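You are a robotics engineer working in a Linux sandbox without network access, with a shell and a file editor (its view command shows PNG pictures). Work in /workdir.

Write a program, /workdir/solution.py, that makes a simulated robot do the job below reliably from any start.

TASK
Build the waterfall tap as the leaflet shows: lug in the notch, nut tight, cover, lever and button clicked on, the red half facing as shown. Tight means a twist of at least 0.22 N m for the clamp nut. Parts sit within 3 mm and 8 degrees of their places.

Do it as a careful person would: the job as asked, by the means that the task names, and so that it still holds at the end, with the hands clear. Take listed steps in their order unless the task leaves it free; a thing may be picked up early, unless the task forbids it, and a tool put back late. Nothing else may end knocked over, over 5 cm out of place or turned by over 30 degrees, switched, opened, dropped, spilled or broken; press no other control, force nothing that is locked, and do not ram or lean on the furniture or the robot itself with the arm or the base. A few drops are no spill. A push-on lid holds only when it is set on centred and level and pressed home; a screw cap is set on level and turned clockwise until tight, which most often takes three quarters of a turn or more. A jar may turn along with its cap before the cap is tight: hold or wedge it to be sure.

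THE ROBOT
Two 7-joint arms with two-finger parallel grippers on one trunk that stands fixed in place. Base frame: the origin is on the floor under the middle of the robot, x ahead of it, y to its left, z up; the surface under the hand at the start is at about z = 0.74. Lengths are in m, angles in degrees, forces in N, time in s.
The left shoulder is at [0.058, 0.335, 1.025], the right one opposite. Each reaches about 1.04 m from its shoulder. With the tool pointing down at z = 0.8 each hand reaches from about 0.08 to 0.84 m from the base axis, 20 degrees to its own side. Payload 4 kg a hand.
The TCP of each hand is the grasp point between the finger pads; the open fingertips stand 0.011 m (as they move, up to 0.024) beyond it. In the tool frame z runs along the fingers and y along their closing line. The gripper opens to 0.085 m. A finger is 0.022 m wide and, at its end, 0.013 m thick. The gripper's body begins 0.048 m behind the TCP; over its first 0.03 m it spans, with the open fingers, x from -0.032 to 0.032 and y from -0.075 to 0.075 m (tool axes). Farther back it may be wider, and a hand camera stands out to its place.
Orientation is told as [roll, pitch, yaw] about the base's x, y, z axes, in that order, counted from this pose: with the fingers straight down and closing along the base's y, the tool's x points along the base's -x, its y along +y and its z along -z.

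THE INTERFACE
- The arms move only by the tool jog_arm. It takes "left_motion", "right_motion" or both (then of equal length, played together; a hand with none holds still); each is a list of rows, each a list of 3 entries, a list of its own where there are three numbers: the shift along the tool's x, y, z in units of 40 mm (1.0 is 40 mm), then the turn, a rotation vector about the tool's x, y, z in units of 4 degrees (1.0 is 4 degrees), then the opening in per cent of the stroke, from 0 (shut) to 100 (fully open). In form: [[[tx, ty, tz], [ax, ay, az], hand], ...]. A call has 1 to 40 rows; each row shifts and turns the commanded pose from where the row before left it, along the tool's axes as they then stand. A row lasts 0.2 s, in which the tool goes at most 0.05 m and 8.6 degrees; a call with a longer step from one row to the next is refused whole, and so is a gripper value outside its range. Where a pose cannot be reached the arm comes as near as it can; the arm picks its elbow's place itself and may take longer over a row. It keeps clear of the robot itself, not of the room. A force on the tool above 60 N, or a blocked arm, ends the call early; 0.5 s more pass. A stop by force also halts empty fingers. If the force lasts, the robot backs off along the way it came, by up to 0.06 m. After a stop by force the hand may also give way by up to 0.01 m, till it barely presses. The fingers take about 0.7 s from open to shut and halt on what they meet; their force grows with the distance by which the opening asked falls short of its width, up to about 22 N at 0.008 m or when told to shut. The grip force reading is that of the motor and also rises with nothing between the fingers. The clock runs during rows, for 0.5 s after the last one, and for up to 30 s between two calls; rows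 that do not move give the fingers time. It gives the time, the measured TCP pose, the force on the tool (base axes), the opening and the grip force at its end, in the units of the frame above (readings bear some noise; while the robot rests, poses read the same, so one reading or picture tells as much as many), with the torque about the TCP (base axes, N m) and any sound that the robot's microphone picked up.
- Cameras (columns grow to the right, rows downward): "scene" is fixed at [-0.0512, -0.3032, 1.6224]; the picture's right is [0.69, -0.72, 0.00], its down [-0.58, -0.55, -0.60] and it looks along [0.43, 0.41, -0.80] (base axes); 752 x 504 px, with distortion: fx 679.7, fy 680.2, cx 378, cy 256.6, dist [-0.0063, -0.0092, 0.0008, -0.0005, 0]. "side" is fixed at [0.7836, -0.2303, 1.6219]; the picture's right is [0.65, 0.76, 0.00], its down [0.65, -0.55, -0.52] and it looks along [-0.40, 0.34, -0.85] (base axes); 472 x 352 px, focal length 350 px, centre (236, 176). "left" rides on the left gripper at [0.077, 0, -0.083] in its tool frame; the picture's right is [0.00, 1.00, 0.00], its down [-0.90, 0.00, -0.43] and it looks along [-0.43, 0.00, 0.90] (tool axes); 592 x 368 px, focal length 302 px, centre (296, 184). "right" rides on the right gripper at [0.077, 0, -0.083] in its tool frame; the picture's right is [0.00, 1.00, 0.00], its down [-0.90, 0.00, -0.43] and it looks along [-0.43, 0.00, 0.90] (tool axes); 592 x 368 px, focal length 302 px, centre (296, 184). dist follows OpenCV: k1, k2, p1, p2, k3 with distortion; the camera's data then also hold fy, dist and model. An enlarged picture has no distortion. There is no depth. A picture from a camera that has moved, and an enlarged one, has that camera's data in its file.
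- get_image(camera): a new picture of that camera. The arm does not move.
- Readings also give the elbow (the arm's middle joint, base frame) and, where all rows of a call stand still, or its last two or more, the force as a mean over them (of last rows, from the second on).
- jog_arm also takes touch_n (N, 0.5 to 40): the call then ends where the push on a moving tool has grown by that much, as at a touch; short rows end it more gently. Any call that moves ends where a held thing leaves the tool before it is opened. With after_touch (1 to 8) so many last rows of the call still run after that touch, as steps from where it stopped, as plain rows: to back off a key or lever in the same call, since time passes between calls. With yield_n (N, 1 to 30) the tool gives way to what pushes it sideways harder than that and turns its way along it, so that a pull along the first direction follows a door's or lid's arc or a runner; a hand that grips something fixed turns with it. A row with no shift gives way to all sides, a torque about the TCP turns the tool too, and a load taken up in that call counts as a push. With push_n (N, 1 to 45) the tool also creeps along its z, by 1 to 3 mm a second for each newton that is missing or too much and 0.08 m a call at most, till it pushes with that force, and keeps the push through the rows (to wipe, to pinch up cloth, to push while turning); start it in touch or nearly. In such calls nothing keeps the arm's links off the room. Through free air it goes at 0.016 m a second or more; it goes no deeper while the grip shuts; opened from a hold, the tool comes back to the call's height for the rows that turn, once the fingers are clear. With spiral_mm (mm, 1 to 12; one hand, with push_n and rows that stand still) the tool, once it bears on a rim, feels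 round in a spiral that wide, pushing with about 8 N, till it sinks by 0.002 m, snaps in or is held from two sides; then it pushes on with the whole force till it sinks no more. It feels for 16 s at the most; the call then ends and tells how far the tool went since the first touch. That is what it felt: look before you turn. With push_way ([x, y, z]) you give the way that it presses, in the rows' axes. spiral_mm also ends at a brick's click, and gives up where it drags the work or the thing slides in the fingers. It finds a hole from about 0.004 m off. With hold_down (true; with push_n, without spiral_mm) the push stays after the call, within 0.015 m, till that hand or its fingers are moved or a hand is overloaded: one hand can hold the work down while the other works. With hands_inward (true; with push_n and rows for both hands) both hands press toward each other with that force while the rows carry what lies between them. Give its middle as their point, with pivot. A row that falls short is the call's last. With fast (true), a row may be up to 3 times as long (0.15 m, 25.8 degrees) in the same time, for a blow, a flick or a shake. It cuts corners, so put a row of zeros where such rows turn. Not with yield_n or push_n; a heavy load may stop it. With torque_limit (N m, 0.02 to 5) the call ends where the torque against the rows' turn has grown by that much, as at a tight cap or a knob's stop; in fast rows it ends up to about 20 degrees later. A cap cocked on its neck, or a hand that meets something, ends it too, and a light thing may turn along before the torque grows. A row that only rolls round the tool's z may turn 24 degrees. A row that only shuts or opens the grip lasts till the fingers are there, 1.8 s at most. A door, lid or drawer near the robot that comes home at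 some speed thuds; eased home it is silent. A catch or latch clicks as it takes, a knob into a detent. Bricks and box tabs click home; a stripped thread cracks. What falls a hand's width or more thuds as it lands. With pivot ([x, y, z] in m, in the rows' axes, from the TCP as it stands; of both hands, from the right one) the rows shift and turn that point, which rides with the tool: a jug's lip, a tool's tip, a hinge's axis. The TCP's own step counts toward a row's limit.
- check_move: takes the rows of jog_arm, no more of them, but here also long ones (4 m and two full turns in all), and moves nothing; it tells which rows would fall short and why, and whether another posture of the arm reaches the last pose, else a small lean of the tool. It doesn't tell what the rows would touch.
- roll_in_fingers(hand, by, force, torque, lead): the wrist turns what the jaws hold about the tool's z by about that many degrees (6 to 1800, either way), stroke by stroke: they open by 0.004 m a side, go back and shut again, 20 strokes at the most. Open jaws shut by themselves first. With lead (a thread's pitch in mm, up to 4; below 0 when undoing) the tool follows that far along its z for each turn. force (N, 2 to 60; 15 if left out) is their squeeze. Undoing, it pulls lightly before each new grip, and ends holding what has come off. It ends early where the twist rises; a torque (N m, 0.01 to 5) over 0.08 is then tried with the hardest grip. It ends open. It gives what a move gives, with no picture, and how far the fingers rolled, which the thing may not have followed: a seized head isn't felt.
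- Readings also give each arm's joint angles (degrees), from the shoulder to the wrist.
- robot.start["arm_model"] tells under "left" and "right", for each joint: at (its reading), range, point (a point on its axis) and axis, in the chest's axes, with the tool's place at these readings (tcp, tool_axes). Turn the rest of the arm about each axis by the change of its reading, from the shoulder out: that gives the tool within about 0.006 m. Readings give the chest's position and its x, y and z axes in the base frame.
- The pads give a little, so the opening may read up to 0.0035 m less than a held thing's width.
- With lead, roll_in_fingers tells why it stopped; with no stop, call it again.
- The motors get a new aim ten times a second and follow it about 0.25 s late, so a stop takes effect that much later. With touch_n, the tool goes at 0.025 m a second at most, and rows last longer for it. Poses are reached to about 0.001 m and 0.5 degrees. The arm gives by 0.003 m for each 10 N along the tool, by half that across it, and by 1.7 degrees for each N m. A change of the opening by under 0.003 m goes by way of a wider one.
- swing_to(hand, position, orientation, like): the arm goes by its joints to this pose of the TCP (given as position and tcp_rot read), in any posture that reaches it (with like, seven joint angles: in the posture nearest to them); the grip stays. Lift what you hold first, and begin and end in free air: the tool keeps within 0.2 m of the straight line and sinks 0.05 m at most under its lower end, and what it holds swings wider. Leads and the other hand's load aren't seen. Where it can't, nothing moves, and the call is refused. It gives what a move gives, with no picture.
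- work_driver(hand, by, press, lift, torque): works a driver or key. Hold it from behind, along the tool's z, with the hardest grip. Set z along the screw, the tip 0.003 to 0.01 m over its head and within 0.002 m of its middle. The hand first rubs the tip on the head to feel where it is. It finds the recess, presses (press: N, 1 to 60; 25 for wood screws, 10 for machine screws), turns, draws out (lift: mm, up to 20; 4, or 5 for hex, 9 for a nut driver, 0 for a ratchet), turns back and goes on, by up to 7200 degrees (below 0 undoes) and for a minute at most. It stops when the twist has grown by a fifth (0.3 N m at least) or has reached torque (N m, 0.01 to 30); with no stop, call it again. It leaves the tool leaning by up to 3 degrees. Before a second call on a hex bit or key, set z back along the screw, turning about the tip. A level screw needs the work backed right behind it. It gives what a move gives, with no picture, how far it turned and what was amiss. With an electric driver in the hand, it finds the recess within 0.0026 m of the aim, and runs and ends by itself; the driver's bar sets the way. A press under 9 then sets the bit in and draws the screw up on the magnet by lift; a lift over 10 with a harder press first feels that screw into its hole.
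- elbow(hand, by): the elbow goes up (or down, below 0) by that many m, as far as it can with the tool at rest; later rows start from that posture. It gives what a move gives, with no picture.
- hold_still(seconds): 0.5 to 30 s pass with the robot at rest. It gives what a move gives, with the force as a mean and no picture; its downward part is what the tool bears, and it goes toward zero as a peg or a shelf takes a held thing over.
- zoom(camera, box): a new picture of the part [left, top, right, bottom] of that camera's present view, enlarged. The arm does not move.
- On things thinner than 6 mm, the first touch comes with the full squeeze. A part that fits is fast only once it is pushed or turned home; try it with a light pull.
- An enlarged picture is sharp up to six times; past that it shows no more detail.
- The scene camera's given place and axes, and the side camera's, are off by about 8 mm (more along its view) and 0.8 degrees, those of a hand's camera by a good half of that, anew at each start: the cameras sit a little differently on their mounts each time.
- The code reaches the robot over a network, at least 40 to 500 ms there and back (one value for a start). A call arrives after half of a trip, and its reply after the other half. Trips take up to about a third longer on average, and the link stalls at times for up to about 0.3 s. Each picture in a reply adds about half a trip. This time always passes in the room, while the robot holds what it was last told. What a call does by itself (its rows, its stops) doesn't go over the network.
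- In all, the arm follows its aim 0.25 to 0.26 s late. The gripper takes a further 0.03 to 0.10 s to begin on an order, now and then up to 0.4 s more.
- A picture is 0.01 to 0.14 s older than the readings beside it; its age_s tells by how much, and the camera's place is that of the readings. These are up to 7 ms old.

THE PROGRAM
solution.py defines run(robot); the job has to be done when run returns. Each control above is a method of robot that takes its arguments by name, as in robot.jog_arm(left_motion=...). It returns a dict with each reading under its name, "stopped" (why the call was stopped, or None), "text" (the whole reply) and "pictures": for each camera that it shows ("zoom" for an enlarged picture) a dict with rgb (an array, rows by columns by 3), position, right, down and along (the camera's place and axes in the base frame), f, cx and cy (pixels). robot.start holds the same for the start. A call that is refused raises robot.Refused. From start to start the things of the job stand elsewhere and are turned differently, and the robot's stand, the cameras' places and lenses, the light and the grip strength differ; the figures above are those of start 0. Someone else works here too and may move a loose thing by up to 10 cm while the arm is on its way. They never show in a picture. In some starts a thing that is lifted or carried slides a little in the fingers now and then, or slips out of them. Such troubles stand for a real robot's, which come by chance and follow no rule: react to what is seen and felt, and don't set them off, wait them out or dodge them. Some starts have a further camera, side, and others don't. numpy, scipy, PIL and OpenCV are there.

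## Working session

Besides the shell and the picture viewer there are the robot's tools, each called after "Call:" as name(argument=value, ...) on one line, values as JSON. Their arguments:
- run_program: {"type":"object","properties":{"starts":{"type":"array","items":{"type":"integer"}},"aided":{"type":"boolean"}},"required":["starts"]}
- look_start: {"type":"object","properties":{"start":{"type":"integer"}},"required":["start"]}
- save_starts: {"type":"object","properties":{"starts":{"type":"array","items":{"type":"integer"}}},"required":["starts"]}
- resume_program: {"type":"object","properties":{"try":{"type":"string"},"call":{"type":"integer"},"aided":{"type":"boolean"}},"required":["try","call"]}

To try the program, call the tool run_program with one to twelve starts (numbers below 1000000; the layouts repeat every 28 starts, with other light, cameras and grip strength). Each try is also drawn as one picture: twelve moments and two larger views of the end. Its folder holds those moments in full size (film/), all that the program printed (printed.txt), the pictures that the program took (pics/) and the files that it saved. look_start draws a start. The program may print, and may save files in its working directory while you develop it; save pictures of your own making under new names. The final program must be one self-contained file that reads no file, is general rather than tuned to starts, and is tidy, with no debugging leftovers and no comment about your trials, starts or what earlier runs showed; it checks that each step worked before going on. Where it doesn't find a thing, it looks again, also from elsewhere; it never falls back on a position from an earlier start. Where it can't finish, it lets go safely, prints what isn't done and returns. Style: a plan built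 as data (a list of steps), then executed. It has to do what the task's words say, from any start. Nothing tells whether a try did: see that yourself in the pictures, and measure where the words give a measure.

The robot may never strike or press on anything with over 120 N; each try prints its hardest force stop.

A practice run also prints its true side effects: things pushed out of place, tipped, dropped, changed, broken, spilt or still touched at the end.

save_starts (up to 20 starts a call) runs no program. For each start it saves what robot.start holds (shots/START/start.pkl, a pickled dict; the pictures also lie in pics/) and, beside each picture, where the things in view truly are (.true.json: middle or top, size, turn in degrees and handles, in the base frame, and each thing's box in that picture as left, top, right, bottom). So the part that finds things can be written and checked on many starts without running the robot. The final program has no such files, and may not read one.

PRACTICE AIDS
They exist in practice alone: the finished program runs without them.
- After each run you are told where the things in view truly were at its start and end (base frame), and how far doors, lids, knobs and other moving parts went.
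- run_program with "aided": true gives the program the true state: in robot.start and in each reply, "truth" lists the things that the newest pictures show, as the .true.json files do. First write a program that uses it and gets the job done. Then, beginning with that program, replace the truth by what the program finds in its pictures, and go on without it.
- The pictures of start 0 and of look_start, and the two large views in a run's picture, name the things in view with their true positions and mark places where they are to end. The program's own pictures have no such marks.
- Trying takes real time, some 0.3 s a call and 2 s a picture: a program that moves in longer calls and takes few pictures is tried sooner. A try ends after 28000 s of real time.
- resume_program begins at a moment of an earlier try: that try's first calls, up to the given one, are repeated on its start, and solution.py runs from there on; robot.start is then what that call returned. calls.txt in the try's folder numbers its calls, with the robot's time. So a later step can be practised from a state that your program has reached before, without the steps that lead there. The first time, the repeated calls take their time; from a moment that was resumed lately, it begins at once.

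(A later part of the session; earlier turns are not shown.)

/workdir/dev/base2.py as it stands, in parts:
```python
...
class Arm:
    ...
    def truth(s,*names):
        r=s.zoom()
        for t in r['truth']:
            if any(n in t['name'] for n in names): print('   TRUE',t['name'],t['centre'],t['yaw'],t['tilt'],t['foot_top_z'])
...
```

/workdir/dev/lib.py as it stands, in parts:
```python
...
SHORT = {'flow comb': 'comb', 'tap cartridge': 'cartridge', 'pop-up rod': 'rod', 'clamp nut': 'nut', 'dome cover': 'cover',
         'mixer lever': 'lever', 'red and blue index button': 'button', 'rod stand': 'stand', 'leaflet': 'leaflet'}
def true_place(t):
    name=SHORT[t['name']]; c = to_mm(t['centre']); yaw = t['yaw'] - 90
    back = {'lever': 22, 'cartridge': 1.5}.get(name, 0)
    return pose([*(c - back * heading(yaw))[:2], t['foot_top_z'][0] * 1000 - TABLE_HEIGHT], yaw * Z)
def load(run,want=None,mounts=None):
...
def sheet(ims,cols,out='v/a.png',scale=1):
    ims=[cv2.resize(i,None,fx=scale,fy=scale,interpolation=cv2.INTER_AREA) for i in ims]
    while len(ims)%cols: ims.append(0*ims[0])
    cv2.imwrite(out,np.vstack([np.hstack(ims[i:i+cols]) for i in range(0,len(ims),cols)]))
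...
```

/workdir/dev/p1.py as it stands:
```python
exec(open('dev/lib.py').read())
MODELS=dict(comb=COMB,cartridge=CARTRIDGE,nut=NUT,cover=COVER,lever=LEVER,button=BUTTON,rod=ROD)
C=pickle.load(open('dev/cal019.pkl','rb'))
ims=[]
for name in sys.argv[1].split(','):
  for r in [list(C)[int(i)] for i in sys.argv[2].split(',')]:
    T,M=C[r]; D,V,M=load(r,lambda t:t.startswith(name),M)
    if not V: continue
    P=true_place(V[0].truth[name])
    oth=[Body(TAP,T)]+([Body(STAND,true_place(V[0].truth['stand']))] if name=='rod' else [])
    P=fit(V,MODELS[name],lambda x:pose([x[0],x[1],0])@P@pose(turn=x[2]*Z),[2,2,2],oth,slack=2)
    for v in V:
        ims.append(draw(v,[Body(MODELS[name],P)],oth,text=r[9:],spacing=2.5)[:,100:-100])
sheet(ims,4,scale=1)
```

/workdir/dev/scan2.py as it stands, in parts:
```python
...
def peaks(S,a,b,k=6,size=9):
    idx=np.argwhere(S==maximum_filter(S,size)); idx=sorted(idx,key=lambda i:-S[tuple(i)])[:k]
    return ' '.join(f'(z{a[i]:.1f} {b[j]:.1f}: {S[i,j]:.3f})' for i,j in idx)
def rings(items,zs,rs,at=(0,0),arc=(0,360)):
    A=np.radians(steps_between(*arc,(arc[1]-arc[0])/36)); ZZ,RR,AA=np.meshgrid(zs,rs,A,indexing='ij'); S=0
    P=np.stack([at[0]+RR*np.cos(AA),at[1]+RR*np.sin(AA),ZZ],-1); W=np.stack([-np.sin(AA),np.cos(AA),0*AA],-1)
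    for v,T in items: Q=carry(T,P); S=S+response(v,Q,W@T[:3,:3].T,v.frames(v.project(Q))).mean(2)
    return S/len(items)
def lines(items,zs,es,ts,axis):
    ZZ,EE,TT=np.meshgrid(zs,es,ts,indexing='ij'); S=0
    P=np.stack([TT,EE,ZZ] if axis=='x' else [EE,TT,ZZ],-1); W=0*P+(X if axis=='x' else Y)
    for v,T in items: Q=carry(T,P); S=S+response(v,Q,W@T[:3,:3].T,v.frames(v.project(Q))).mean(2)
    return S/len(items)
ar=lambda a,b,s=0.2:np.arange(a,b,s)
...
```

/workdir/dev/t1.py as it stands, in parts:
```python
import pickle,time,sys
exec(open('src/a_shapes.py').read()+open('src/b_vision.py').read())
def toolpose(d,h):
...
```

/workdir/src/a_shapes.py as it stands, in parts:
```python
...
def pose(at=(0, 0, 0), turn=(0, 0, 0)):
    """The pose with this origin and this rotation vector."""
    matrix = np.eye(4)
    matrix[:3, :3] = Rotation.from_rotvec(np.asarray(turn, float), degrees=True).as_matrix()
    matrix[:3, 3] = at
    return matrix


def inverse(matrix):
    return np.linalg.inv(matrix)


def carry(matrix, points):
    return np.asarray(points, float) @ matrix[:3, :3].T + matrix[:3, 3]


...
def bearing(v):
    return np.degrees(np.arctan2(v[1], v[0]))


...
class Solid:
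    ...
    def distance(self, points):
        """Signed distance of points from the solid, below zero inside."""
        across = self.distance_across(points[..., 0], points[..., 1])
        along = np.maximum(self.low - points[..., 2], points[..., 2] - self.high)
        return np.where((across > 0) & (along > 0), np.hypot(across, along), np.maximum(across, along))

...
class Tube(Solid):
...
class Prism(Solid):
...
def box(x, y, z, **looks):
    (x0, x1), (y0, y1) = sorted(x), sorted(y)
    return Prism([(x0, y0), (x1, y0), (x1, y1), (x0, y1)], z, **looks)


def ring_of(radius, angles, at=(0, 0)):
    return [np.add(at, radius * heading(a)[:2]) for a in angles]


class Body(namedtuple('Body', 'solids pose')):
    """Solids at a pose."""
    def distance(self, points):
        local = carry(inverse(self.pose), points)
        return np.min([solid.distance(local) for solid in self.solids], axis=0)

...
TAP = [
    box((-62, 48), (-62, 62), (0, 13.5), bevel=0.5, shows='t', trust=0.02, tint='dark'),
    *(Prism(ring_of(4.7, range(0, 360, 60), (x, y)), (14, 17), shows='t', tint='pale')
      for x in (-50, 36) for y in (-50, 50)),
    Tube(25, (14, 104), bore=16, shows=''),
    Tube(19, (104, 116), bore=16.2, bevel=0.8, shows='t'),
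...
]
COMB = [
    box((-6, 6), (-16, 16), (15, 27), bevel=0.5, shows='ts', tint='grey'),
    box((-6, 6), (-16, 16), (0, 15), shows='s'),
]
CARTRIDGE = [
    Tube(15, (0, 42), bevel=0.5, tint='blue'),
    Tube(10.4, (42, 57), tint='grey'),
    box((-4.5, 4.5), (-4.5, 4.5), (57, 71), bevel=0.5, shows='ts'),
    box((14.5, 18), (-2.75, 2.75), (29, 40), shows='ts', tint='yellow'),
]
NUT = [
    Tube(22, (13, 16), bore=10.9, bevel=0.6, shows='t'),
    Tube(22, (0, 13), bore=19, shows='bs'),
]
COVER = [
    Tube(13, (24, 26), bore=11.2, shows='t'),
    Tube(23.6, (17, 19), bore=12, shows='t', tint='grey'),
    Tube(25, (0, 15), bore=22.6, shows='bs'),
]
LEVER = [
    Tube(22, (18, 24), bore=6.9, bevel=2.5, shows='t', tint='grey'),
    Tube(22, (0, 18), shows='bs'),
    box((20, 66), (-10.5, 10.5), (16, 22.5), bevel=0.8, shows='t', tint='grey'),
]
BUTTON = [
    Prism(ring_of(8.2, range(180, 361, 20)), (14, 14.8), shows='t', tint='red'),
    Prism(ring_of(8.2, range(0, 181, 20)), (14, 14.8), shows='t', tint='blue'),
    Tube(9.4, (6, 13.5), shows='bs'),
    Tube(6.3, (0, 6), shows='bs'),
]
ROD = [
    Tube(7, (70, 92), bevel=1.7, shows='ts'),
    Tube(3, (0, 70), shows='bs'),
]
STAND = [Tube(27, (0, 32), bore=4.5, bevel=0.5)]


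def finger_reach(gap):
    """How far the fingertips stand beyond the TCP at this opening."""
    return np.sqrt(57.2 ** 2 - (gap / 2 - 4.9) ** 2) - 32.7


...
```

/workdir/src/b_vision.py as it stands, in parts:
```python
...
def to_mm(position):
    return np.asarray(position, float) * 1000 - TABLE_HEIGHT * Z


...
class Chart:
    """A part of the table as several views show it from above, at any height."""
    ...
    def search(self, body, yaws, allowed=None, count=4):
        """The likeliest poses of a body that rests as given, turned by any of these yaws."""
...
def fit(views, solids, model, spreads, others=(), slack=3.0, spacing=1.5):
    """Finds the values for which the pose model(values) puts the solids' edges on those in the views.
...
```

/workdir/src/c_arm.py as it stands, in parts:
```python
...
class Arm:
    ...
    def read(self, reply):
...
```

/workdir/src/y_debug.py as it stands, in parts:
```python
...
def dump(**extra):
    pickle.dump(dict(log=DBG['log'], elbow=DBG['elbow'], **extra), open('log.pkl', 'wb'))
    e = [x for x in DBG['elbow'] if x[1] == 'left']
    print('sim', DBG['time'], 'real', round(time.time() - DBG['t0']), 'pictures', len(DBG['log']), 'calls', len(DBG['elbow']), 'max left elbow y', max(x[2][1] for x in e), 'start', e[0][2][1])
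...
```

View /workdir/v/a.png

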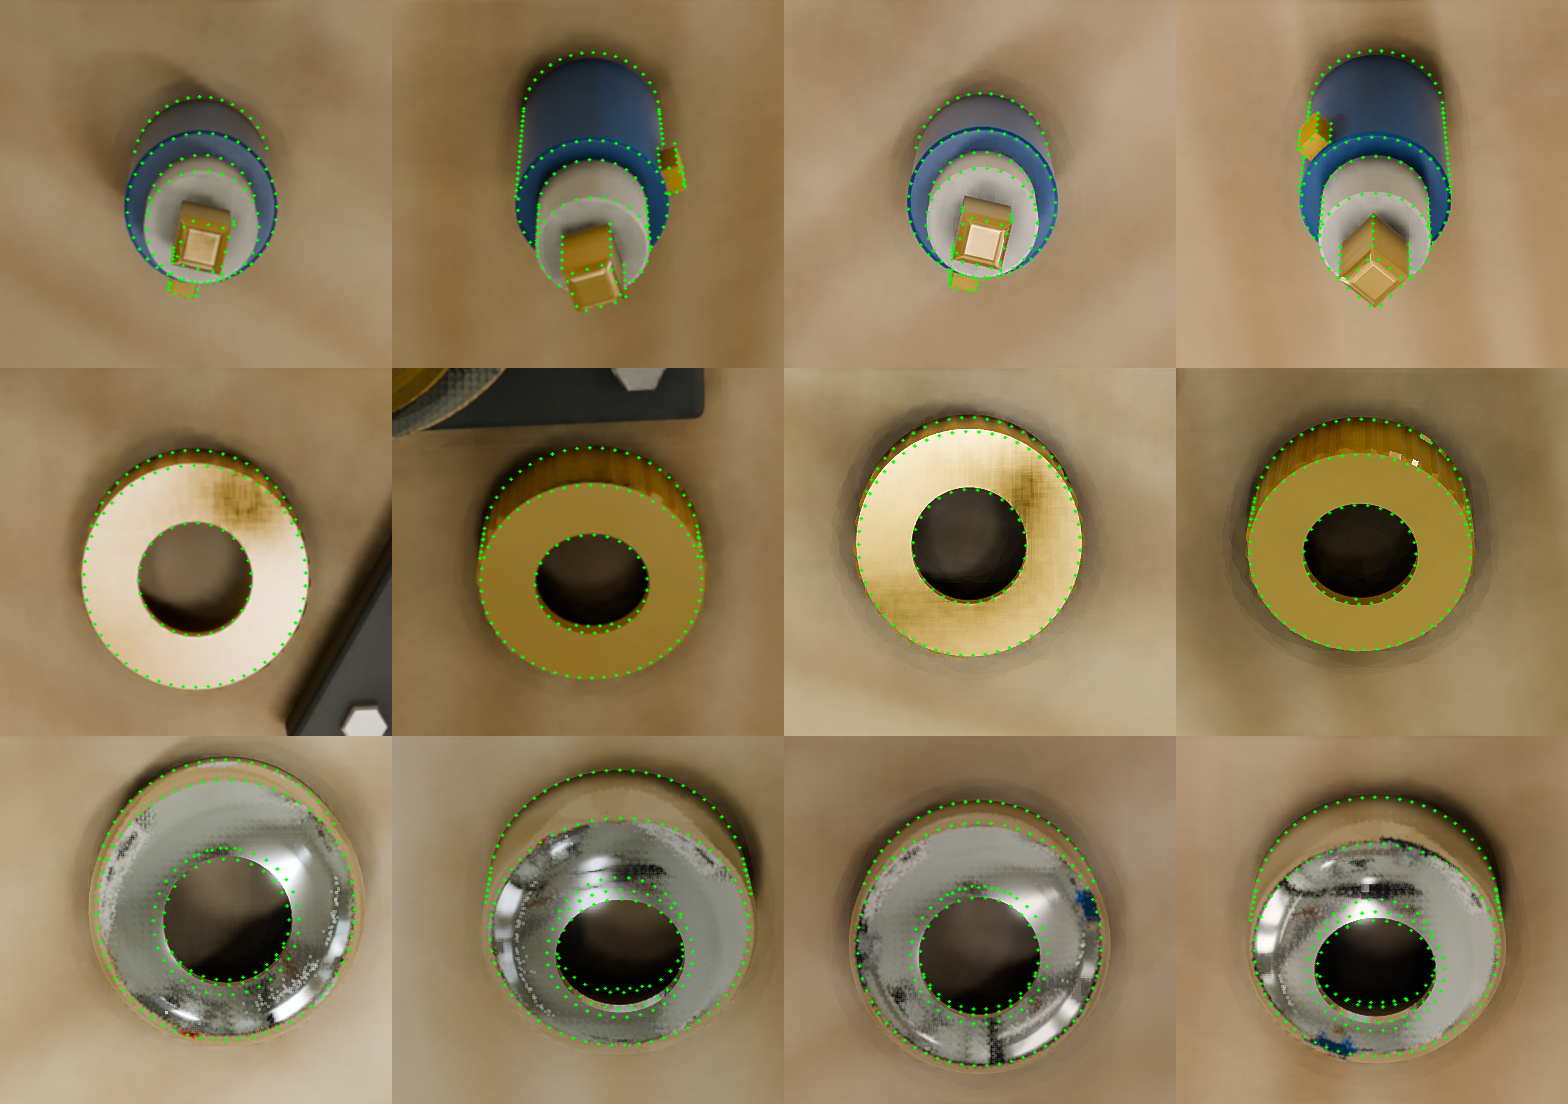

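```bash
cd /workdir; export OMP_NUM_THREADS=1 OPENBLAS_NUM_THREADS=1; cat > dev/p2.py <<'E'
__name__='x'
exec(open('dev/scan2.py').read())
MODELS=dict(comb=COMB,cartridge=CARTRIDGE,nut=NUT,cover=COVER,lever=LEVER,button=BUTTON,rod=ROD,stand=STAND)
C=pickle.load(open('dev/cal019.pkl','rb'))
def get(name,refit=True):
    items=[]
    for r in C:
        T,M=C[r]; D,V,M=load(r,lambda t:t.startswith('rod' if name=='stand' else name),M)
        if not V: continue
        P=true_place(V[0].truth[name]); P0=P
        oth=[Body(TAP,T)]+([Body(STAND,true_place(V[0].truth['stand']))] if name=='rod' else [])
        if refit: P=fit(V,MODELS[name],lambda x:pose([x[0],x[1],0])@P@pose(turn=x[2]*Z),[2,2,2],oth,slack=2)
        print((P[:2,3]-P0[:2,3]).round(1),round((bearing(P[:3,0])-bearing(P0[:3,0])+180)%360-180,1),end='; ')
        for v in V: v.tints=v.field=None; items.append((v,P))
    print(); return items
def L(name,zs,es,ts,axis,k=4): print(' ',name,peaks(lines(items,zs,es,ts,axis),zs,es,k))
def Rg(name,zs,rs,k=5,**kw): print(' ',name,peaks(rings(items,zs,rs,**kw),zs,rs,k))
for name in sys.argv[1].split(','):
    print(name); items=get(name,name not in('cover',))
    if name=='cover': Rg('hole',ar(18,32),ar(9,14)); Rg('outer',ar(-3,24,.4),ar(20,27))
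    if name=='nut': Rg('hole',ar(10,20),ar(9,13)); Rg('outer',ar(-3,20,.4),ar(20,24))
    if name=='cartridge':
        Rg('blue',ar(36,48),ar(13,17)); Rg('neck',ar(38,62,.4),ar(9,12)); Rg('foot',ar(-3,6),ar(13,17))
        L('stem x',ar(66,75),ar(2,6.5),ar(-3,3,.5),'y');L('stem -y',ar(66,75),ar(-6.5,-2),ar(-3,3,.5),'x')
        L('lug front',ar(26,44),ar(16,20),ar(-2,2.1,.5),'y',6); L('lug side',ar(26,44),ar(1,4.5),ar(15.6,17.6,.3),'x',6)
    if name=='lever':
        Rg('hole',ar(18,30),ar(4,12)); Rg('outer',ar(-3,28,.4),ar(17,24),arc=(50,310))
        L('side+',ar(12,30),ar(7,14),ar(28,60,2),'x'); L('side-',ar(12,30),ar(-14,-7),ar(28,60,2),'x'); L('tip',ar(12,30),ar(60,70),ar(-7,7.1,1),'y')
    if name=='button': Rg('top',ar(-2,18),ar(5,11),k=8)
    if name=='comb': L('long',ar(22,31),ar(3,8),ar(-14,14,2),'y'); L('short',ar(22,31),ar(13,18),ar(-4,4.1,1),'x')
    if name=='stand': Rg('outer',ar(-3,36,.4),ar(23,30)); Rg('hole',ar(28,36),ar(2,8))
E
python3 dev/p2.py cover,nut,cartridge,comb > v/o1.txt & python3 dev/p2.py lever,button,stand > v/o2.txt; wait; cat v/o1.txt v/o2.txt; python3 dev/p1.py lever,button,rod 0,1
```

```text
cover
[0. 0.] 0.0; [0. 0.] 0.0; [0. 0.] 0.0; [0. 0.] 0.0; [0. 0.] 0.0; [0. 0.] 0.0; [0. 0.] 0.0; [0. 0.] 0.0; [0. 0.] 0.0; [0. 0.] 0.0; 
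  hole (z24.6 11.0: 0.370)
  outer (z18.6 23.4: 0.272) (z7.8 26.0: 0.227) (z0.2 24.8: 0.226) (z4.6 25.6: 0.223) (z13.4 25.2: 0.210)
nut
[-0.6 -0. ] 8.4; [ 0.7 -0.1] 8.5; [0.7 0.3] 8.4; [-0.2 -0.2] 6.9; [ 0.  -0.1] 9.8; [0.6 0.4] 4.1; [-0.  -0.3] 6.7; [-0.1  0.7] 8.0; [0.1 0.2] 2.8; [ 0.4 -0.3] 9.5; 
  hole (z16.2 11.0: 0.614)
  outer (z16.2 21.8: 0.421) (z0.2 22.4: 0.226)
cartridge
[ 0.  -0.7] -0.7; [ 0.3 -0.2] 0.4; [0.1 0.5] 0.4; [ 0.8 -0.1] -0.1; [-0.3 -0.4] 0.9; [0.2 0.4] 0.2; [-0.8 -0.6] 0.3; [-0.7  0.9] -0.5; [-0.2  0. ] -0.8; [ 0.5 -0.3] 1.1; 
  blue (z41.0 14.8: 0.436) (z47.8 13.2: 0.241)
  neck (z56.8 10.6: 0.319) (z42.4 10.6: 0.315)
  foot (z2.6 15.0: 0.206)
  stem x (z69.8 4.4: 0.402) (z72.2 3.0: 0.381) (z74.8 5.2: 0.235)
  stem -y (z69.8 -4.5: 0.410) (z71.0 -2.9: 0.375) (z72.8 -3.1: 0.341) (z71.2 -6.3: 0.118)
  lug front (z30.4 18.2: 0.325) (z40.0 18.0: 0.279) (z38.4 17.8: 0.276) (z34.6 18.6: 0.226) (z33.6 17.2: 0.221) (z26.0 16.2: 0.213)
  lug side (z39.8 2.6: 0.358) (z32.2 2.8: 0.194) (z34.8 3.6: 0.176) (z28.2 4.4: 0.051) (z26.6 4.4: 0.045)
comb
[-0.8 -0. ] -0.1; [-0.4 -0.3] -0.1; [0.6 0.4] 1.1; [0.7 0.6] -0.3; [0.2 0.4] 0.8; [-0.   0.9] 0.1; [-0.3 -0.1] 0.5; [-0.2  0.2] 0.6; [-0.7 -0. ] 0.0; [-0.1 -0.4] 0.8; 
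  long (z27.0 5.6: 0.294)
  short (z26.6 15.6: 0.284) (z23.6 16.8: 0.187)
lever
[-0.  -0.5] -0.6; [-0.3 -0.3] 0.2; [0.4 0.4] 0.0; [0.4 0.3] -0.3; [-0.3 -0.3] -0.3; [ 0.6 -0. ] 1.1; [0.1 0.7] -1.0; [-0.4 -0. ] -0.1; [-0.4  0.1] -0.3; [-0.1 -0.9] 0.1; 
  hole (z23.8 7.0: 0.439) (z26.2 11.4: 0.069) (z24.8 10.4: 0.064)
  outer (z24.6 20.0: 0.344) (z22.2 22.0: 0.295) (z10.2 22.2: 0.183) (z1.0 20.8: 0.178) (z-3.0 18.2: 0.147)
  side+ (z22.6 9.8: 0.374) (z24.2 10.0: 0.365) (z19.4 11.4: 0.327) (z18.6 9.8: 0.245)
  side- (z23.4 -10.0: 0.382) (z17.4 -11.6: 0.309) (z19.4 -12.2: 0.295) (z15.2 -10.8: 0.283)
  tip (z24.4 63.4: 0.320) (z22.2 64.2: 0.295) (z22.6 65.2: 0.280) (z19.8 65.0: 0.266)
button
[-0.1 -0.5] 0.1; [ 0.2 -0.3] 0.3; [ 0.3 -0.3] -0.3; [ 0.3 -0.4] 0.0; [-0.6  0.1] 0.3; [0.1 0.3] -0.5; [-0.9  0.2] -0.3; [-0.  -0.2] -0.3; [-0.8 -0.1] -0.1; [ 0.2 -0.5] 0.4; 
  top (z14.8 8.2: 0.447) (z6.6 9.4: 0.267) (z7.8 9.8: 0.266) (z0.2 8.4: 0.176) (z-1.0 6.0: 0.159) (z-2.0 10.2: 0.155)
stand
[-0.7  0.3] -2.4; [ 0.1 -0.7] -1.5; [0.2 0.1] -0.0; [ 0.1 -0.8] -0.0; [-0.9 -1. ] -0.0; [ 0.1 -0.1] -2.3; [-0.6 -0.9] -0.1; [-0.7  1. ] -0.9; [-0.4 -0.2] -0.0; [ 0.5 -0.4] -0.0; 
  outer (z32.6 26.2: 0.303) (z1.4 27.0: 0.220) (z10.2 29.2: 0.183) (z13.0 27.8: 0.174)
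  hole (z31.4 4.4: 0.356)
```

View /workdir/v/a.png

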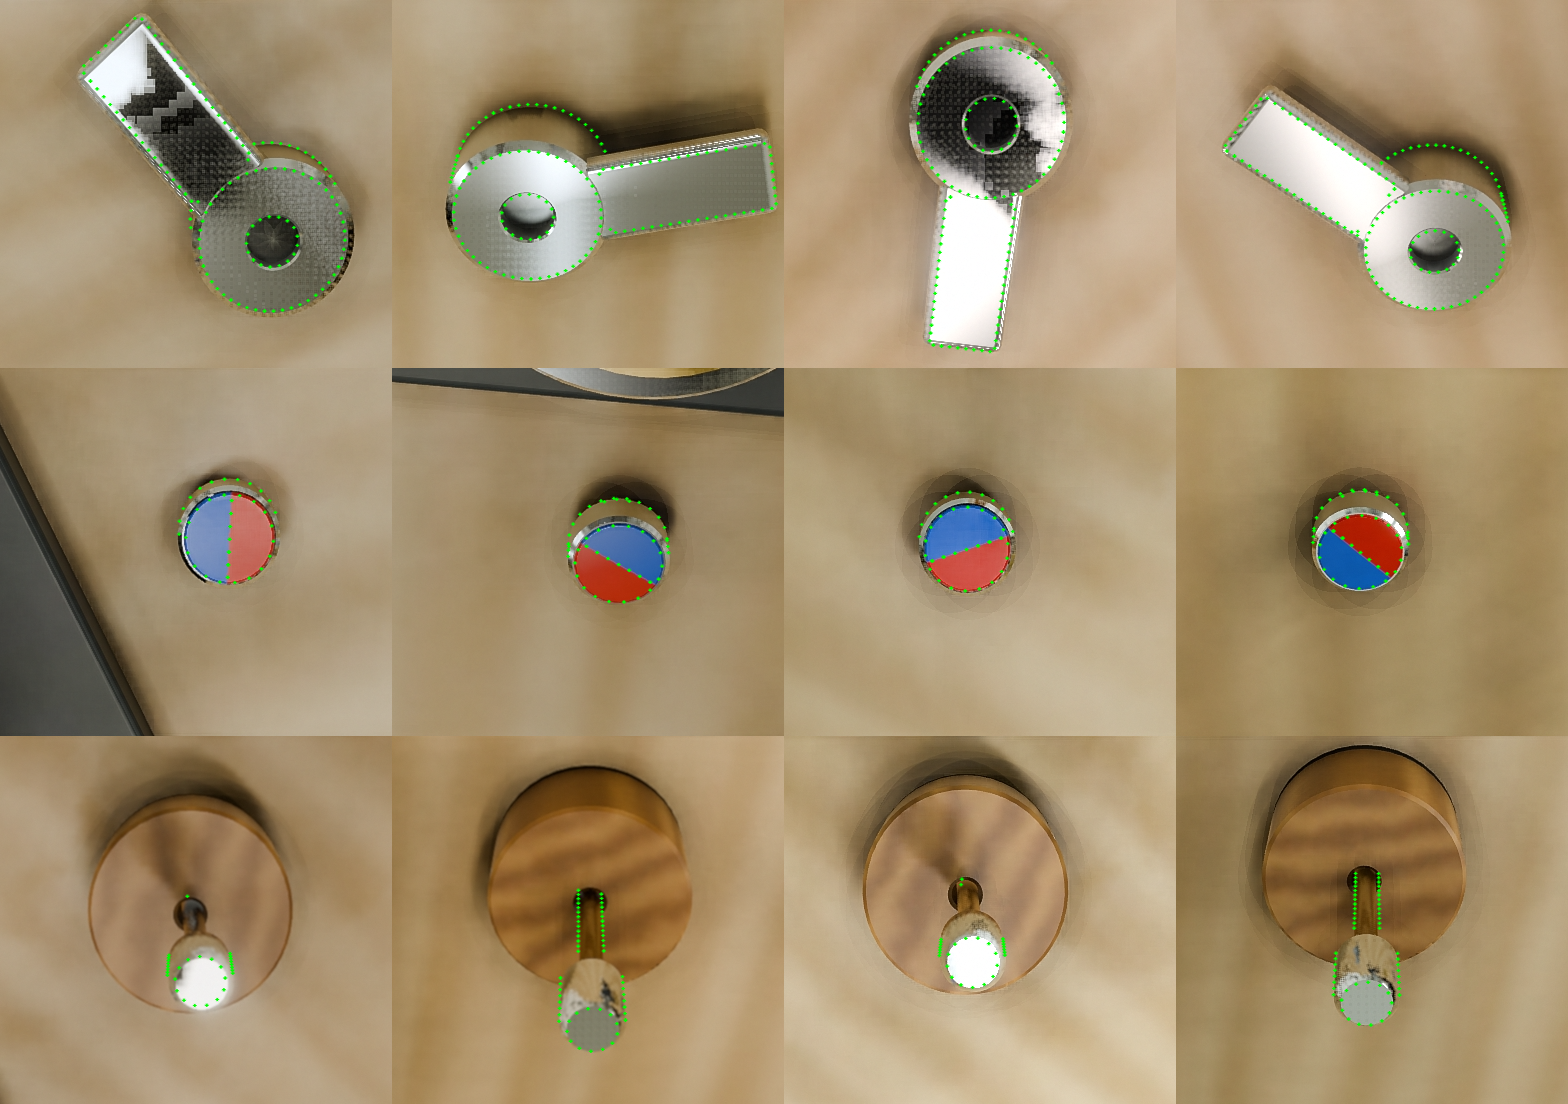

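```bash
cd /workdir; export OMP_NUM_THREADS=1 OPENBLAS_NUM_THREADS=1; python3 - <<'E'
s=open('src/a_shapes.py').read()
a=s.index('COMB = ['); b=s.index('def finger_reach')
s=s[:a]+'''COMB = [
    box((-6, 6), (-16, 16), (15, 27), bevel=0.4, shows='ts', tint='grey'),
    box((-6, 6), (-16, 16), (0, 15), shows='s'),
]
CARTRIDGE = [
    Tube(15, (2, 41.4), bevel=0.2, tint='blue'),
    Tube(14, (0, 2), shows=''),
    Tube(10.5, (42, 57), tint='grey'),
    box((-4.5, 4.5), (-4.5, 4.5), (57, 69.8), shows='ts'),
    box((-3, 3), (-3, 3), (69.8, 71.3), shows='t'),
    box((14.5, 18.1), (-2.7, 2.7), (30, 40), shows='ts', tint='yellow'),
]
NUT = [
    Tube(22.3, (13, 16.1), bore=11, bevel=0.5, shows='t'),
    Tube(22.3, (0, 13), bore=19, shows='bs'),
]
COVER = [
    Tube(11.1, (23, 24.7), bore=10.9, shows='t'),
    Tube(23.4, (15, 18.6), shows='t', trust=0.2, tint='grey'),
    Tube(25, (0, 15), bore=22.6, shows='bs', trust=0.5),
]
LEVER = [
    Tube(22, (18, 24.1), bore=7, bevel=2, shows='t', tint='grey'),
    Tube(22, (0, 18), shows='s'),
    box((19, 65), (-11.5, 11.5), (17, 23.8), bevel=1.5, shows='t', tint='grey'),
]
BUTTON = [
    Prism(ring_of(8.2, range(180, 361, 20)), (14, 14.8), shows='t', tint='red'),
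    Prism(ring_of(8.2, range(0, 181, 20)), (14, 14.8), shows='t', tint='blue'),
    Tube(9.5, (6.5, 13.5), shows='bs', trust=0.3),
    Tube(6.3, (0, 6.5), shows='bs', trust=0.3),
]
ROD = [
    Tube(5.4, (88, 92), shows='t'),
    Tube(7, (76, 88), shows='s'),
    Tube(5.4, (70, 76), shows='b'),
    Tube(3, (0, 70), shows='bs'),
]
STAND = [Tube(27, (0, 32), bore=4.4, bevel=0.8)]


'''+s[b:]
open('src/a_shapes.py','w').write(s)
E
cat > dev/lay.py <<'E'
exec(open('dev/lib.py').read())
L={}
for n in range(28):
    tr={}
    for f in glob.glob(f'shots/{n}/pics/*.true.json'):
        j=json.load(open(f)); j=j if isinstance(j,list) else j.get('things') or j.get('truth')
        for t in j: tr[SHORT.get(t['name'],t['name'])]=t
    L[n]=tr
pickle.dump(L,open('dev/layouts.pkl','wb'))
print(L[0].keys()); print(L[0]['leaflet'])
E
python3 dev/lay.py
cat > dev/p3.py <<'E'
exec(open('dev/lib.py').read())
C=pickle.load(open('dev/cal019.pkl','rb')); ims=[]
for r in [list(C)[i] for i in (0,3,9)]:
    T,M=C[r]; D,V,M=load(r,lambda t:t=='survey',M)
    ims+=[v.rgb[:,:,::-1] for v in V]
sheet(ims,6,scale=0.5)
E
python3 dev/p3.py
```

```text
dict_keys(['comb', 'cartridge', 'rod', 'nut', 'cover', 'lever', 'button', 'stand', 'leaflet'])
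{'name': 'leaflet', 'centre': [0.719, 0.07, 0.873], 'size': [0.42, 0.193, 0.265], 'yaw': -96.0, 'tilt': 0, 'foot_top_z': [0.74, 1.005], 'box': [44, 217, 369, 368]}
```

View /workdir/v/a.png

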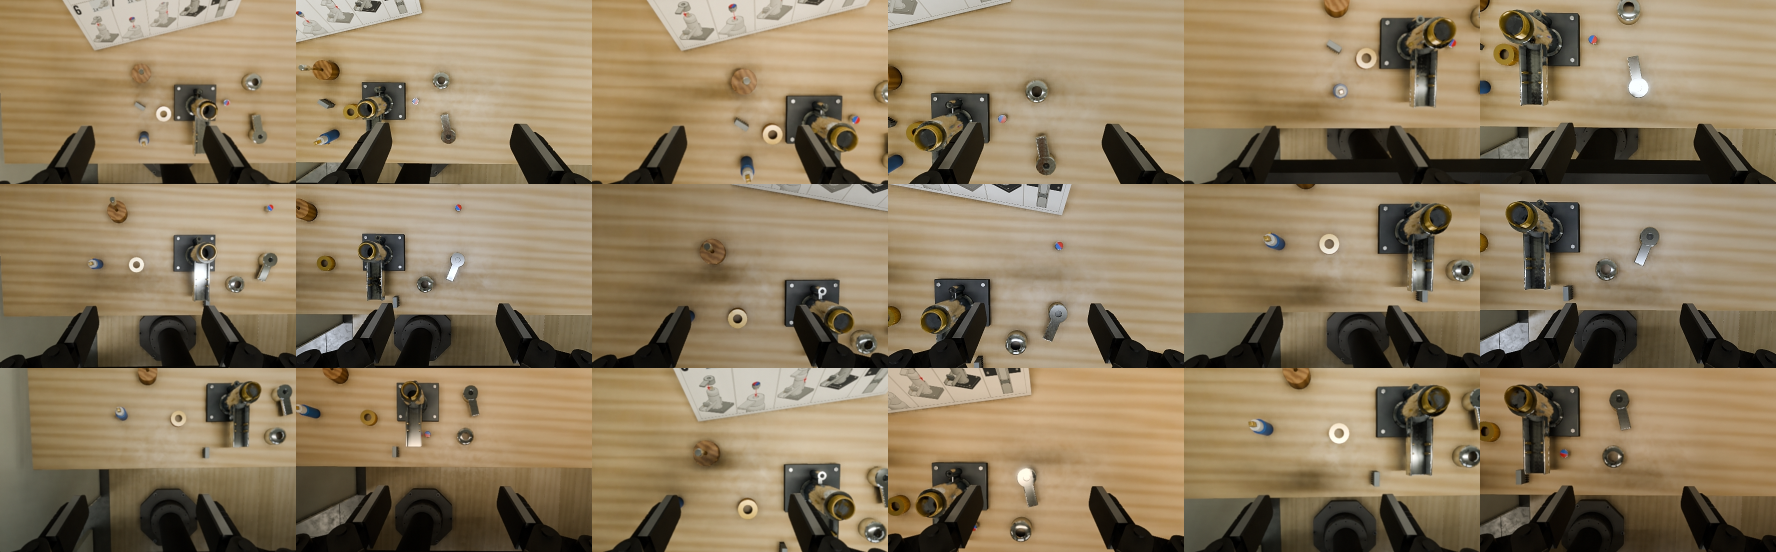

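```bash
cd /workdir; export OMP_NUM_THREADS=1 OPENBLAS_NUM_THREADS=1; cat >> dev/lib.py <<'E'
MODELS=dict(comb=COMB,cartridge=CARTRIDGE,nut=NUT,cover=COVER,lever=LEVER,button=BUTTON,rod=ROD,stand=STAND)
def cals():
    C=pickle.load(open('dev/cal019.pkl','rb')); C.update(pickle.load(open('dev/cal017.pkl','rb'))); return C
E
cat > dev/p4.py <<'E'
exec(open('dev/lib.py').read())
L=pickle.load(open('dev/layouts.pkl','rb')); seen=set()
for r,(T,M) in sorted(cals().items(),key=lambda k:int(k[0].split('start')[1])):
    n=int(r.split('start')[1])
    if n in seen: continue
    seen.add(n); o=f'{n:2d} {T[0,3]:.0f},{T[1,3]:.0f} '
    for k in ('comb','cartridge','nut','cover','lever','button','stand'):
        if k in L[n]: P=true_place(L[n][k]); o+=f' {k[:3]} {P[0,3]-T[0,3]:4.0f},{P[1,3]-T[1,3]:4.0f}'+(f'@{bearing(P[:3,0]):4.0f}' if k in('comb','lever','cartridge','button') else '')
    t=L[n]['leaflet']; c=to_mm(t['centre']); o+=f" leaf {c[0]-T[0,3]:.0f},{c[1]-T[1,3]:.0f} {t['yaw']} {t['size'][1]}"
    print(o)
E
python3 dev/p4.py
```

```text
 0 455,19  com -160, 181@   2 car   13, 226@ 127 nut    6, 114 cov -110, -64 lev  -68,-193@-164 but  134,-256@ -83 sta  -99, 124 leaf 264,51 -96.0 0.193
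 1 455,20  com   -1, 164@ 148 car  -95, 153@-162 nut  -25,  94 cov   68,-168 lev  -92,-189@  11 but    7, -93@ -27 sta   94, 159 leaf 305,115 -77.0 0.193Traceback (most recent call last):
  File "/workdir/dev/p4.py", line 9, in <module>
    t=L[n]['leaflet']; c=to_mm(t['centre']); o+=f" leaf {c[0]-T[0,3]:.0f},{c[1]-T[1,3]:.0f} {t['yaw']} {t['size'][1]}"
      ~~~~^^^^^^^^^^^
KeyError: 'leaflet'
```

```bash
cd /workdir; export OMP_NUM_THREADS=1 OPENBLAS_NUM_THREADS=1; cat > dev/p4.py <<'E'
exec(open('dev/lib.py').read())
L=pickle.load(open('dev/layouts.pkl','rb')); seen=set()
for r,(T,M) in sorted(cals().items(),key=lambda k:int(k[0].split('start')[1])):
    n=int(r.split('start')[1])
    if n in seen: continue
    D,V,_=load(r,lambda t:False); tr=D['truth']
    seen.add(n); o=f'{n:2d} {T[0,3]:.0f},{T[1,3]:.0f} '
    for k in ('comb','cartridge','nut','cover','lever','button','stand'):
        if k in tr: P=true_place(tr[k]); o+=f' {k[:3]} {P[0,3]-T[0,3]:.0f},{P[1,3]-T[1,3]:.0f}'+(f'@{bearing(P[:3,0]):.0f}' if k in('lever',) else '')
    if 'leaflet' in tr: t=tr['leaflet']; c=to_mm(t['centre']); o+=f" leaf {c[0]-T[0,3]:.0f},{c[1]-T[1,3]:.0f} {t['yaw']} {t['size'][1]}"
    print(o)
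print([(n,L[n]['leaflet']['yaw'],L[n]['leaflet']['size']) for n in L if 'leaflet' in L[n] and L[n]['leaflet']['size']!=[0.42, 0.193, 0.265]], [L[n]['leaflet']['yaw'] for n in L if 'leaflet' in L[n]])
E
python3 dev/p4.py
```

```text
 0 455,19  com -160,181 car 13,226 nut 6,114 cov -110,-64 lev -68,-193@-164 but 134,-256 sta -99,124 leaf 264,51 -96.0 0.193
 1 455,20  com -1,164 car -95,153 nut -25,94 cov 68,-168 lev -92,-189@11 but 7,-93 sta 94,159 leaf 305,115 -77.0 0.193
 2 504,20  com 19,76 car 133,-95 nut 160,201 cov -57,-86 lev 46,-103@118 but -124,-59 sta -79,108 leaf 333,-114 -76.0 0.193
 3 405,-30  com 106,311 car -116,-64 nut -31,173 cov 115,-242 lev 90,134@-167 but -111,-152 sta -88,93 leaf 260,114 -95.0 0.193
 4 405,-31  com 99,145 car -67,-221 nut -76,103 cov -45,-136 lev 137,-239@125 but -69,200 sta 48,226 leaf 307,103 -84.0 0.193
 5 405,20  com 37,185 car 3,114 nut -66,254 cov -38,-205 lev 60,-293@-141 but -11,-115 sta -70,99 leaf 329,127 -99.0 0.193
 6 555,20  com -141,-37 car -24,291 nut -26,174 cov -87,-125 lev -15,-221@158 but 139,-222 sta 126,227 leaf 339,-38 -100.0 0.193
 7 455,20  com -65,80 car 104,316 nut -89,215 cov 89,2 lev -19,-119@-145 but -138,9 sta 31,144 leaf 330,-22 -74.0 0.193
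 8 405,-131  com -6,81 car -96,-93 nut -128,41 cov 108,93 lev 82,-215@-94 but 74,29 sta 40,251 leaf 313,-115 -99.0 0.193
 9 505,-80  com -4,206 car -102,65 nut -142,138 cov -77,-122 lev 110,84@123 but 9,116 sta 83,214 leaf 323,-120 -72.0 0.193
10 404,19  com -117,173 car -60,100 nut 96,55 cov -48,-102 lev -9,-285@-115 but -67,-216 sta -40,204 leaf 342,82 -99.0 0.193
11 456,70  com 61,163 car -34,325 nut -119,111 cov -52,-233 lev 72,-269@142 but 26,-93 sta -95,251 leaf 257,-82 -94.0 0.193
12 404,-80  com -25,-129 car -42,148 nut -130,110 cov 62,-206 lev -133,-160@12 but 147,22 sta 27,198 leaf 330,-96 -78.0 0.193
13 455,-80  com -66,-77 car 90,-121 nut 111,220 cov 126,-16 lev -21,-205@159 but 139,-203 sta -90,220 leaf 328,-7 -84.0 0.193
14 505,-30  com -76,214 car -41,118 nut -122,84 cov 60,-116 lev -64,-234@-41 but -59,-151 sta 123,158 leaf 316,120 -77.0 0.193
16 655,-80  com -139,66 car -26,310 nut -39,146 cov -93,-140 lev 30,-153@-167 but -87,-29 sta 89,234 leaf 283,58 -83.0 0.193
17 455,-80  com -127,122 car 116,300 nut -119,277 cov 96,160 lev 110,15@-148 but -15,-270 sta -50,108 leaf 328,-67 -84.0 0.193
19 555,20  com 68,-73 car 121,20 nut 126,204 cov -110,71 lev 89,-194@-104 but -75,-53 sta -4,172 leaf 287,18 -94.0 0.193
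22 405,-80  com -86,-134 car -171,65 nut -41,234 cov 27,-108 lev 11,94@-109 but 82,-44 sta -95,114 leaf 317,64 -98.0 0.193
23 554,20  com -48,184 car 130,-49 nut -29,85 cov -119,-46 lev -62,-176@89 but 6,-231 sta 11,258 leaf 333,-123 -94.0 0.193
[] [-96.0, -77.0, -95.0, -84.0, -99.0, -99.0, -72.0, -99.0, -94.0, -78.0, -84.0, -77.0, -82.0, -80.0, -94.0, -93.0, -98.0, -80.0, -93.0]
```

```bash
cd /workdir; export OMP_NUM_THREADS=1 OPENBLAS_NUM_THREADS=1; cat > dev/p5.py <<'E'
exec(open('dev/lib.py').read())
C=cals()
YAWS=dict(comb=range(0,180,12),cartridge=range(0,360,30),nut=[0],cover=[0],lever=range(0,360,8),button=range(0,360,30),stand=[0])
FOOT=[box((0,14),(-210,210),(0,4),shows='t',tint='grey')]
def one(r):
    T,M=C[r]; D,V,M=load(r,lambda t:t=='survey',M); t0=time.time(); tr=D['truth']
    ch=Chart(V,T[:2,3]-(220,430),T[:2,3]+(340,430),2.0); o=r[5:]+' '
    G=np.dstack([ch.grid,0*ch.grid[...,0]])
    loc=carry(inverse(T),G)
    (s,F),(s2,F2)=ch.search(Body(FOOT,pose()),np.arange(-24,25,1.5),loc[...,0]<-70,count=2)
    if 'leaflet' in tr:
        t=tr['leaflet']; Ft=pose(to_mm(t['centre'])*[1,1,0],(t['yaw']+90)*Z)@pose(-96.5*X); E=inverse(Ft)@F
        o+=f'leaf {s:.2f} {E[:2,3].round()} {bearing(E[:3,0]):.0f} |'
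    l=carry(inverse(F),G); allowed=~((l[...,0]>-5)&(abs(l[...,1])<260))&(Body(TAP[:1],T).distance(G+5*Z)>3)
    for k,y in YAWS.items():
        f=ch.search(Body(MODELS[k],pose()),np.array(y),allowed,count=4); P=true_place(tr[k])
        d=[np.linalg.norm(Q[:2,3]-P[:2,3]) for s,Q in f]; i=int(np.argmin(d))
        bad=[s for (s,Q),dd in zip(f,d) if dd>6]
        e=(bearing(f[i][1][:3,0])-bearing(P[:3,0])+180)%360-180
        o+=f" {k[:3]} {f[i][0] if d[i]<6 else 0:.2f}/{bad[0]:.2f}{'!' if i or d[0]>6 else ''}"+(f'({e:.0f})' if len(y)>1 else '')
    print(o,round(time.time()-t0),flush=True)
from multiprocessing import Pool
cv2.setNumThreads(1)
Pool(2).map(one,list(C),1)
E
python3 dev/p5.py
```

```text
019_start1 leaf 0.39 [1. 2.] 0 | com 0.33/0.25(-4) car 0.15/0.09(-18) nut 0.66/0.38 cov 0.32/0.20 lev 0.23/0.11(-3) but 0.15/0.09(-3) sta 0.34/0.24 19
019_start4 leaf 0.38 [ 1. -1.] -0 | com 0.39/0.36(-4) car 0.22/0.14(-6) nut 0.71/0.35 cov 0.44/0.24 lev 0.30/0.18(3) but 0.23/0.12(15) sta 0.37/0.24 20
019_start5 leaf 0.31 [2. 5.] -0 | com 0.34/0.33(-5) car 0.16/0.15(15) nut 0.69/0.41 cov 0.27/0.21 lev 0.36/0.14(-3) but 0.18/0.10(-2) sta 0.47/0.31 18
019_start6 leaf 0.26 [2. 1.] 1 | com 0.36/0.30(-175) car 0.22/0.10(41) nut 0.80/0.33 cov 0.30/0.31! lev 0.43/0.15(2) but 0.32/0.15(-10) sta 0.46/0.25 18
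019_start9 leaf 0.19 [  2. 119.] -0 | com 0.38/0.29(-180) car 0.18/0.13(-0) nut 0.75/0.37 cov 0.32/0.29 lev 0.38/0.15(-3) but 0.18/0.11(10) sta 0.45/0.35 17
019_start11 leaf 0.34 [ 1. -3.] -0 | com 0.35/0.30(179) car 0.14/0.12(173) nut 0.73/0.36 cov 0.43/0.24 lev 0.37/0.14(2) but 0.14/0.20!(-4) sta 0.40/0.28 17
019_start12 leaf 0.37 [ 0. -4.] 0 | com 0.37/0.40!(-3) car 0.17/0.15(96) nut 0.70/0.36 cov 0.38/0.23 lev 0.37/0.22(4) but 0.23/0.10(13) sta 0.42/0.32 17
019_start13 leaf 0.39 [ 2. -1.] -0 | com 0.36/0.25(177) car 0.21/0.10(-15) nut 0.73/0.39 cov 0.31/0.24 lev 0.37/0.12(1) but 0.28/0.11(8) sta 0.39/0.31 18
019_start14 leaf 0.34 [1. 6.] -1 | com 0.45/0.36(-2) car 0.24/0.09(4) nut 0.74/0.36 cov 0.42/0.24 lev 0.43/0.20(1) but 0.20/0.11(5) sta 0.45/0.26 19
019_start16 leaf 0.32 [1. 3.] 1 | com 0.36/0.25(175) car 0.16/0.14(-40) nut 0.71/0.39 cov 0.28/0.28 lev 0.38/0.14(-1) but 0.08/0.14!(-16) sta 0.49/0.26 18
017_start0 leaf 0.30 [2. 4.] 0 | com 0.42/0.39(-2) car 0.22/0.10(-7) nut 0.70/0.43 cov 0.33/0.21 lev 0.26/0.16(4) but 0.17/0.08(-7) sta 0.40/0.29 18
017_start1 leaf 0.32 [1. 2.] 0 | com 0.29/0.26(-4) car 0.13/0.09(-78) nut 0.59/0.36 cov 0.29/0.17 lev 0.21/0.12(5) but 0.13/0.09(-3) sta 0.24/0.24 17
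017_start2 leaf 0.28 [ 1. 75.] -0 | com 0.42/0.41(178) car 0.19/0.13(-44) nut 0.66/0.32 cov 0.40/0.25 lev 0.34/0.18(2) but 0.23/0.11(-12) sta 0.47/0.30 21
017_start3 leaf 0.39 [-0.  4.] 0 | com 0.42/0.34(179) car 0.17/0.14(87) nut 0.76/0.47 cov 0.44/0.25 lev 0.38/0.23(-1) but 0.18/0.14(12) sta 0.49/0.36 21
017_start7 leaf 0.38 [ 2. -4.] 1 | com 0.38/0.34(-5) car 0.17/0.11(-9) nut 0.78/0.42 cov 0.40/0.22 lev 0.34/0.18(1) but 0.19/0.17(-11) sta 0.37/0.29 18
017_start8 leaf 0.33 [2. 1.] -0 | com 0.37/0.41!(4) car 0.15/0.13(-7) nut 0.48/0.38 cov 0.46/0.25 lev 0.39/0.21(-2) but 0.21/0.09(-3) sta 0.40/0.25 18
017_start16 leaf 0.33 [1. 3.] 1 | com 0.36/0.25(175) car 0.17/0.13(-40) nut 0.72/0.39 cov 0.29/0.27 lev 0.38/0.13(-1) but 0.00/0.14!(104) sta 0.46/0.27 18
017_start10 leaf 0.42 [2. 2.] -0 | com 0.43/0.38(5) car 0.14/0.14(-109) nut 0.77/0.38 cov 0.45/0.28 lev 0.34/0.18(3) but 0.22/0.10(11) sta 0.44/0.26 19
017_start19 leaf 0.39 [1. 4.] -0 | com 0.47/0.24(-175) car 0.14/0.10(-6) nut 0.68/0.36 cov 0.34/0.20 lev 0.31/0.21(0) but 0.11/0.11!(26) sta 0.44/0.21 17
017_start17 leaf 0.35 [ 1. -5.] -0 | com 0.40/0.26(-173) car 0.21/0.09(12) nut 0.73/0.37 cov 0.20/0.20 lev 0.31/0.11(-4) but 0.17/0.11(9) sta 0.52/0.32 17
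017_start22 leaf 0.33 [1. 1.] -1 | com 0.41/0.37(-3) car 0.30/0.13(8) nut 0.80/0.37 cov 0.30/0.26 lev 0.31/0.26(5) but 0.26/0.11(7) sta 0.54/0.28 16
017_start23 leaf 0.29 [ 2. -2.] 1 | com 0.36/0.40!(-1) car 0.13/0.09(17) nut 0.66/0.32 cov 0.30/0.18 lev 0.33/0.18(-1) but 0.17/0.10(-10) sta 0.42/0.22 17
```

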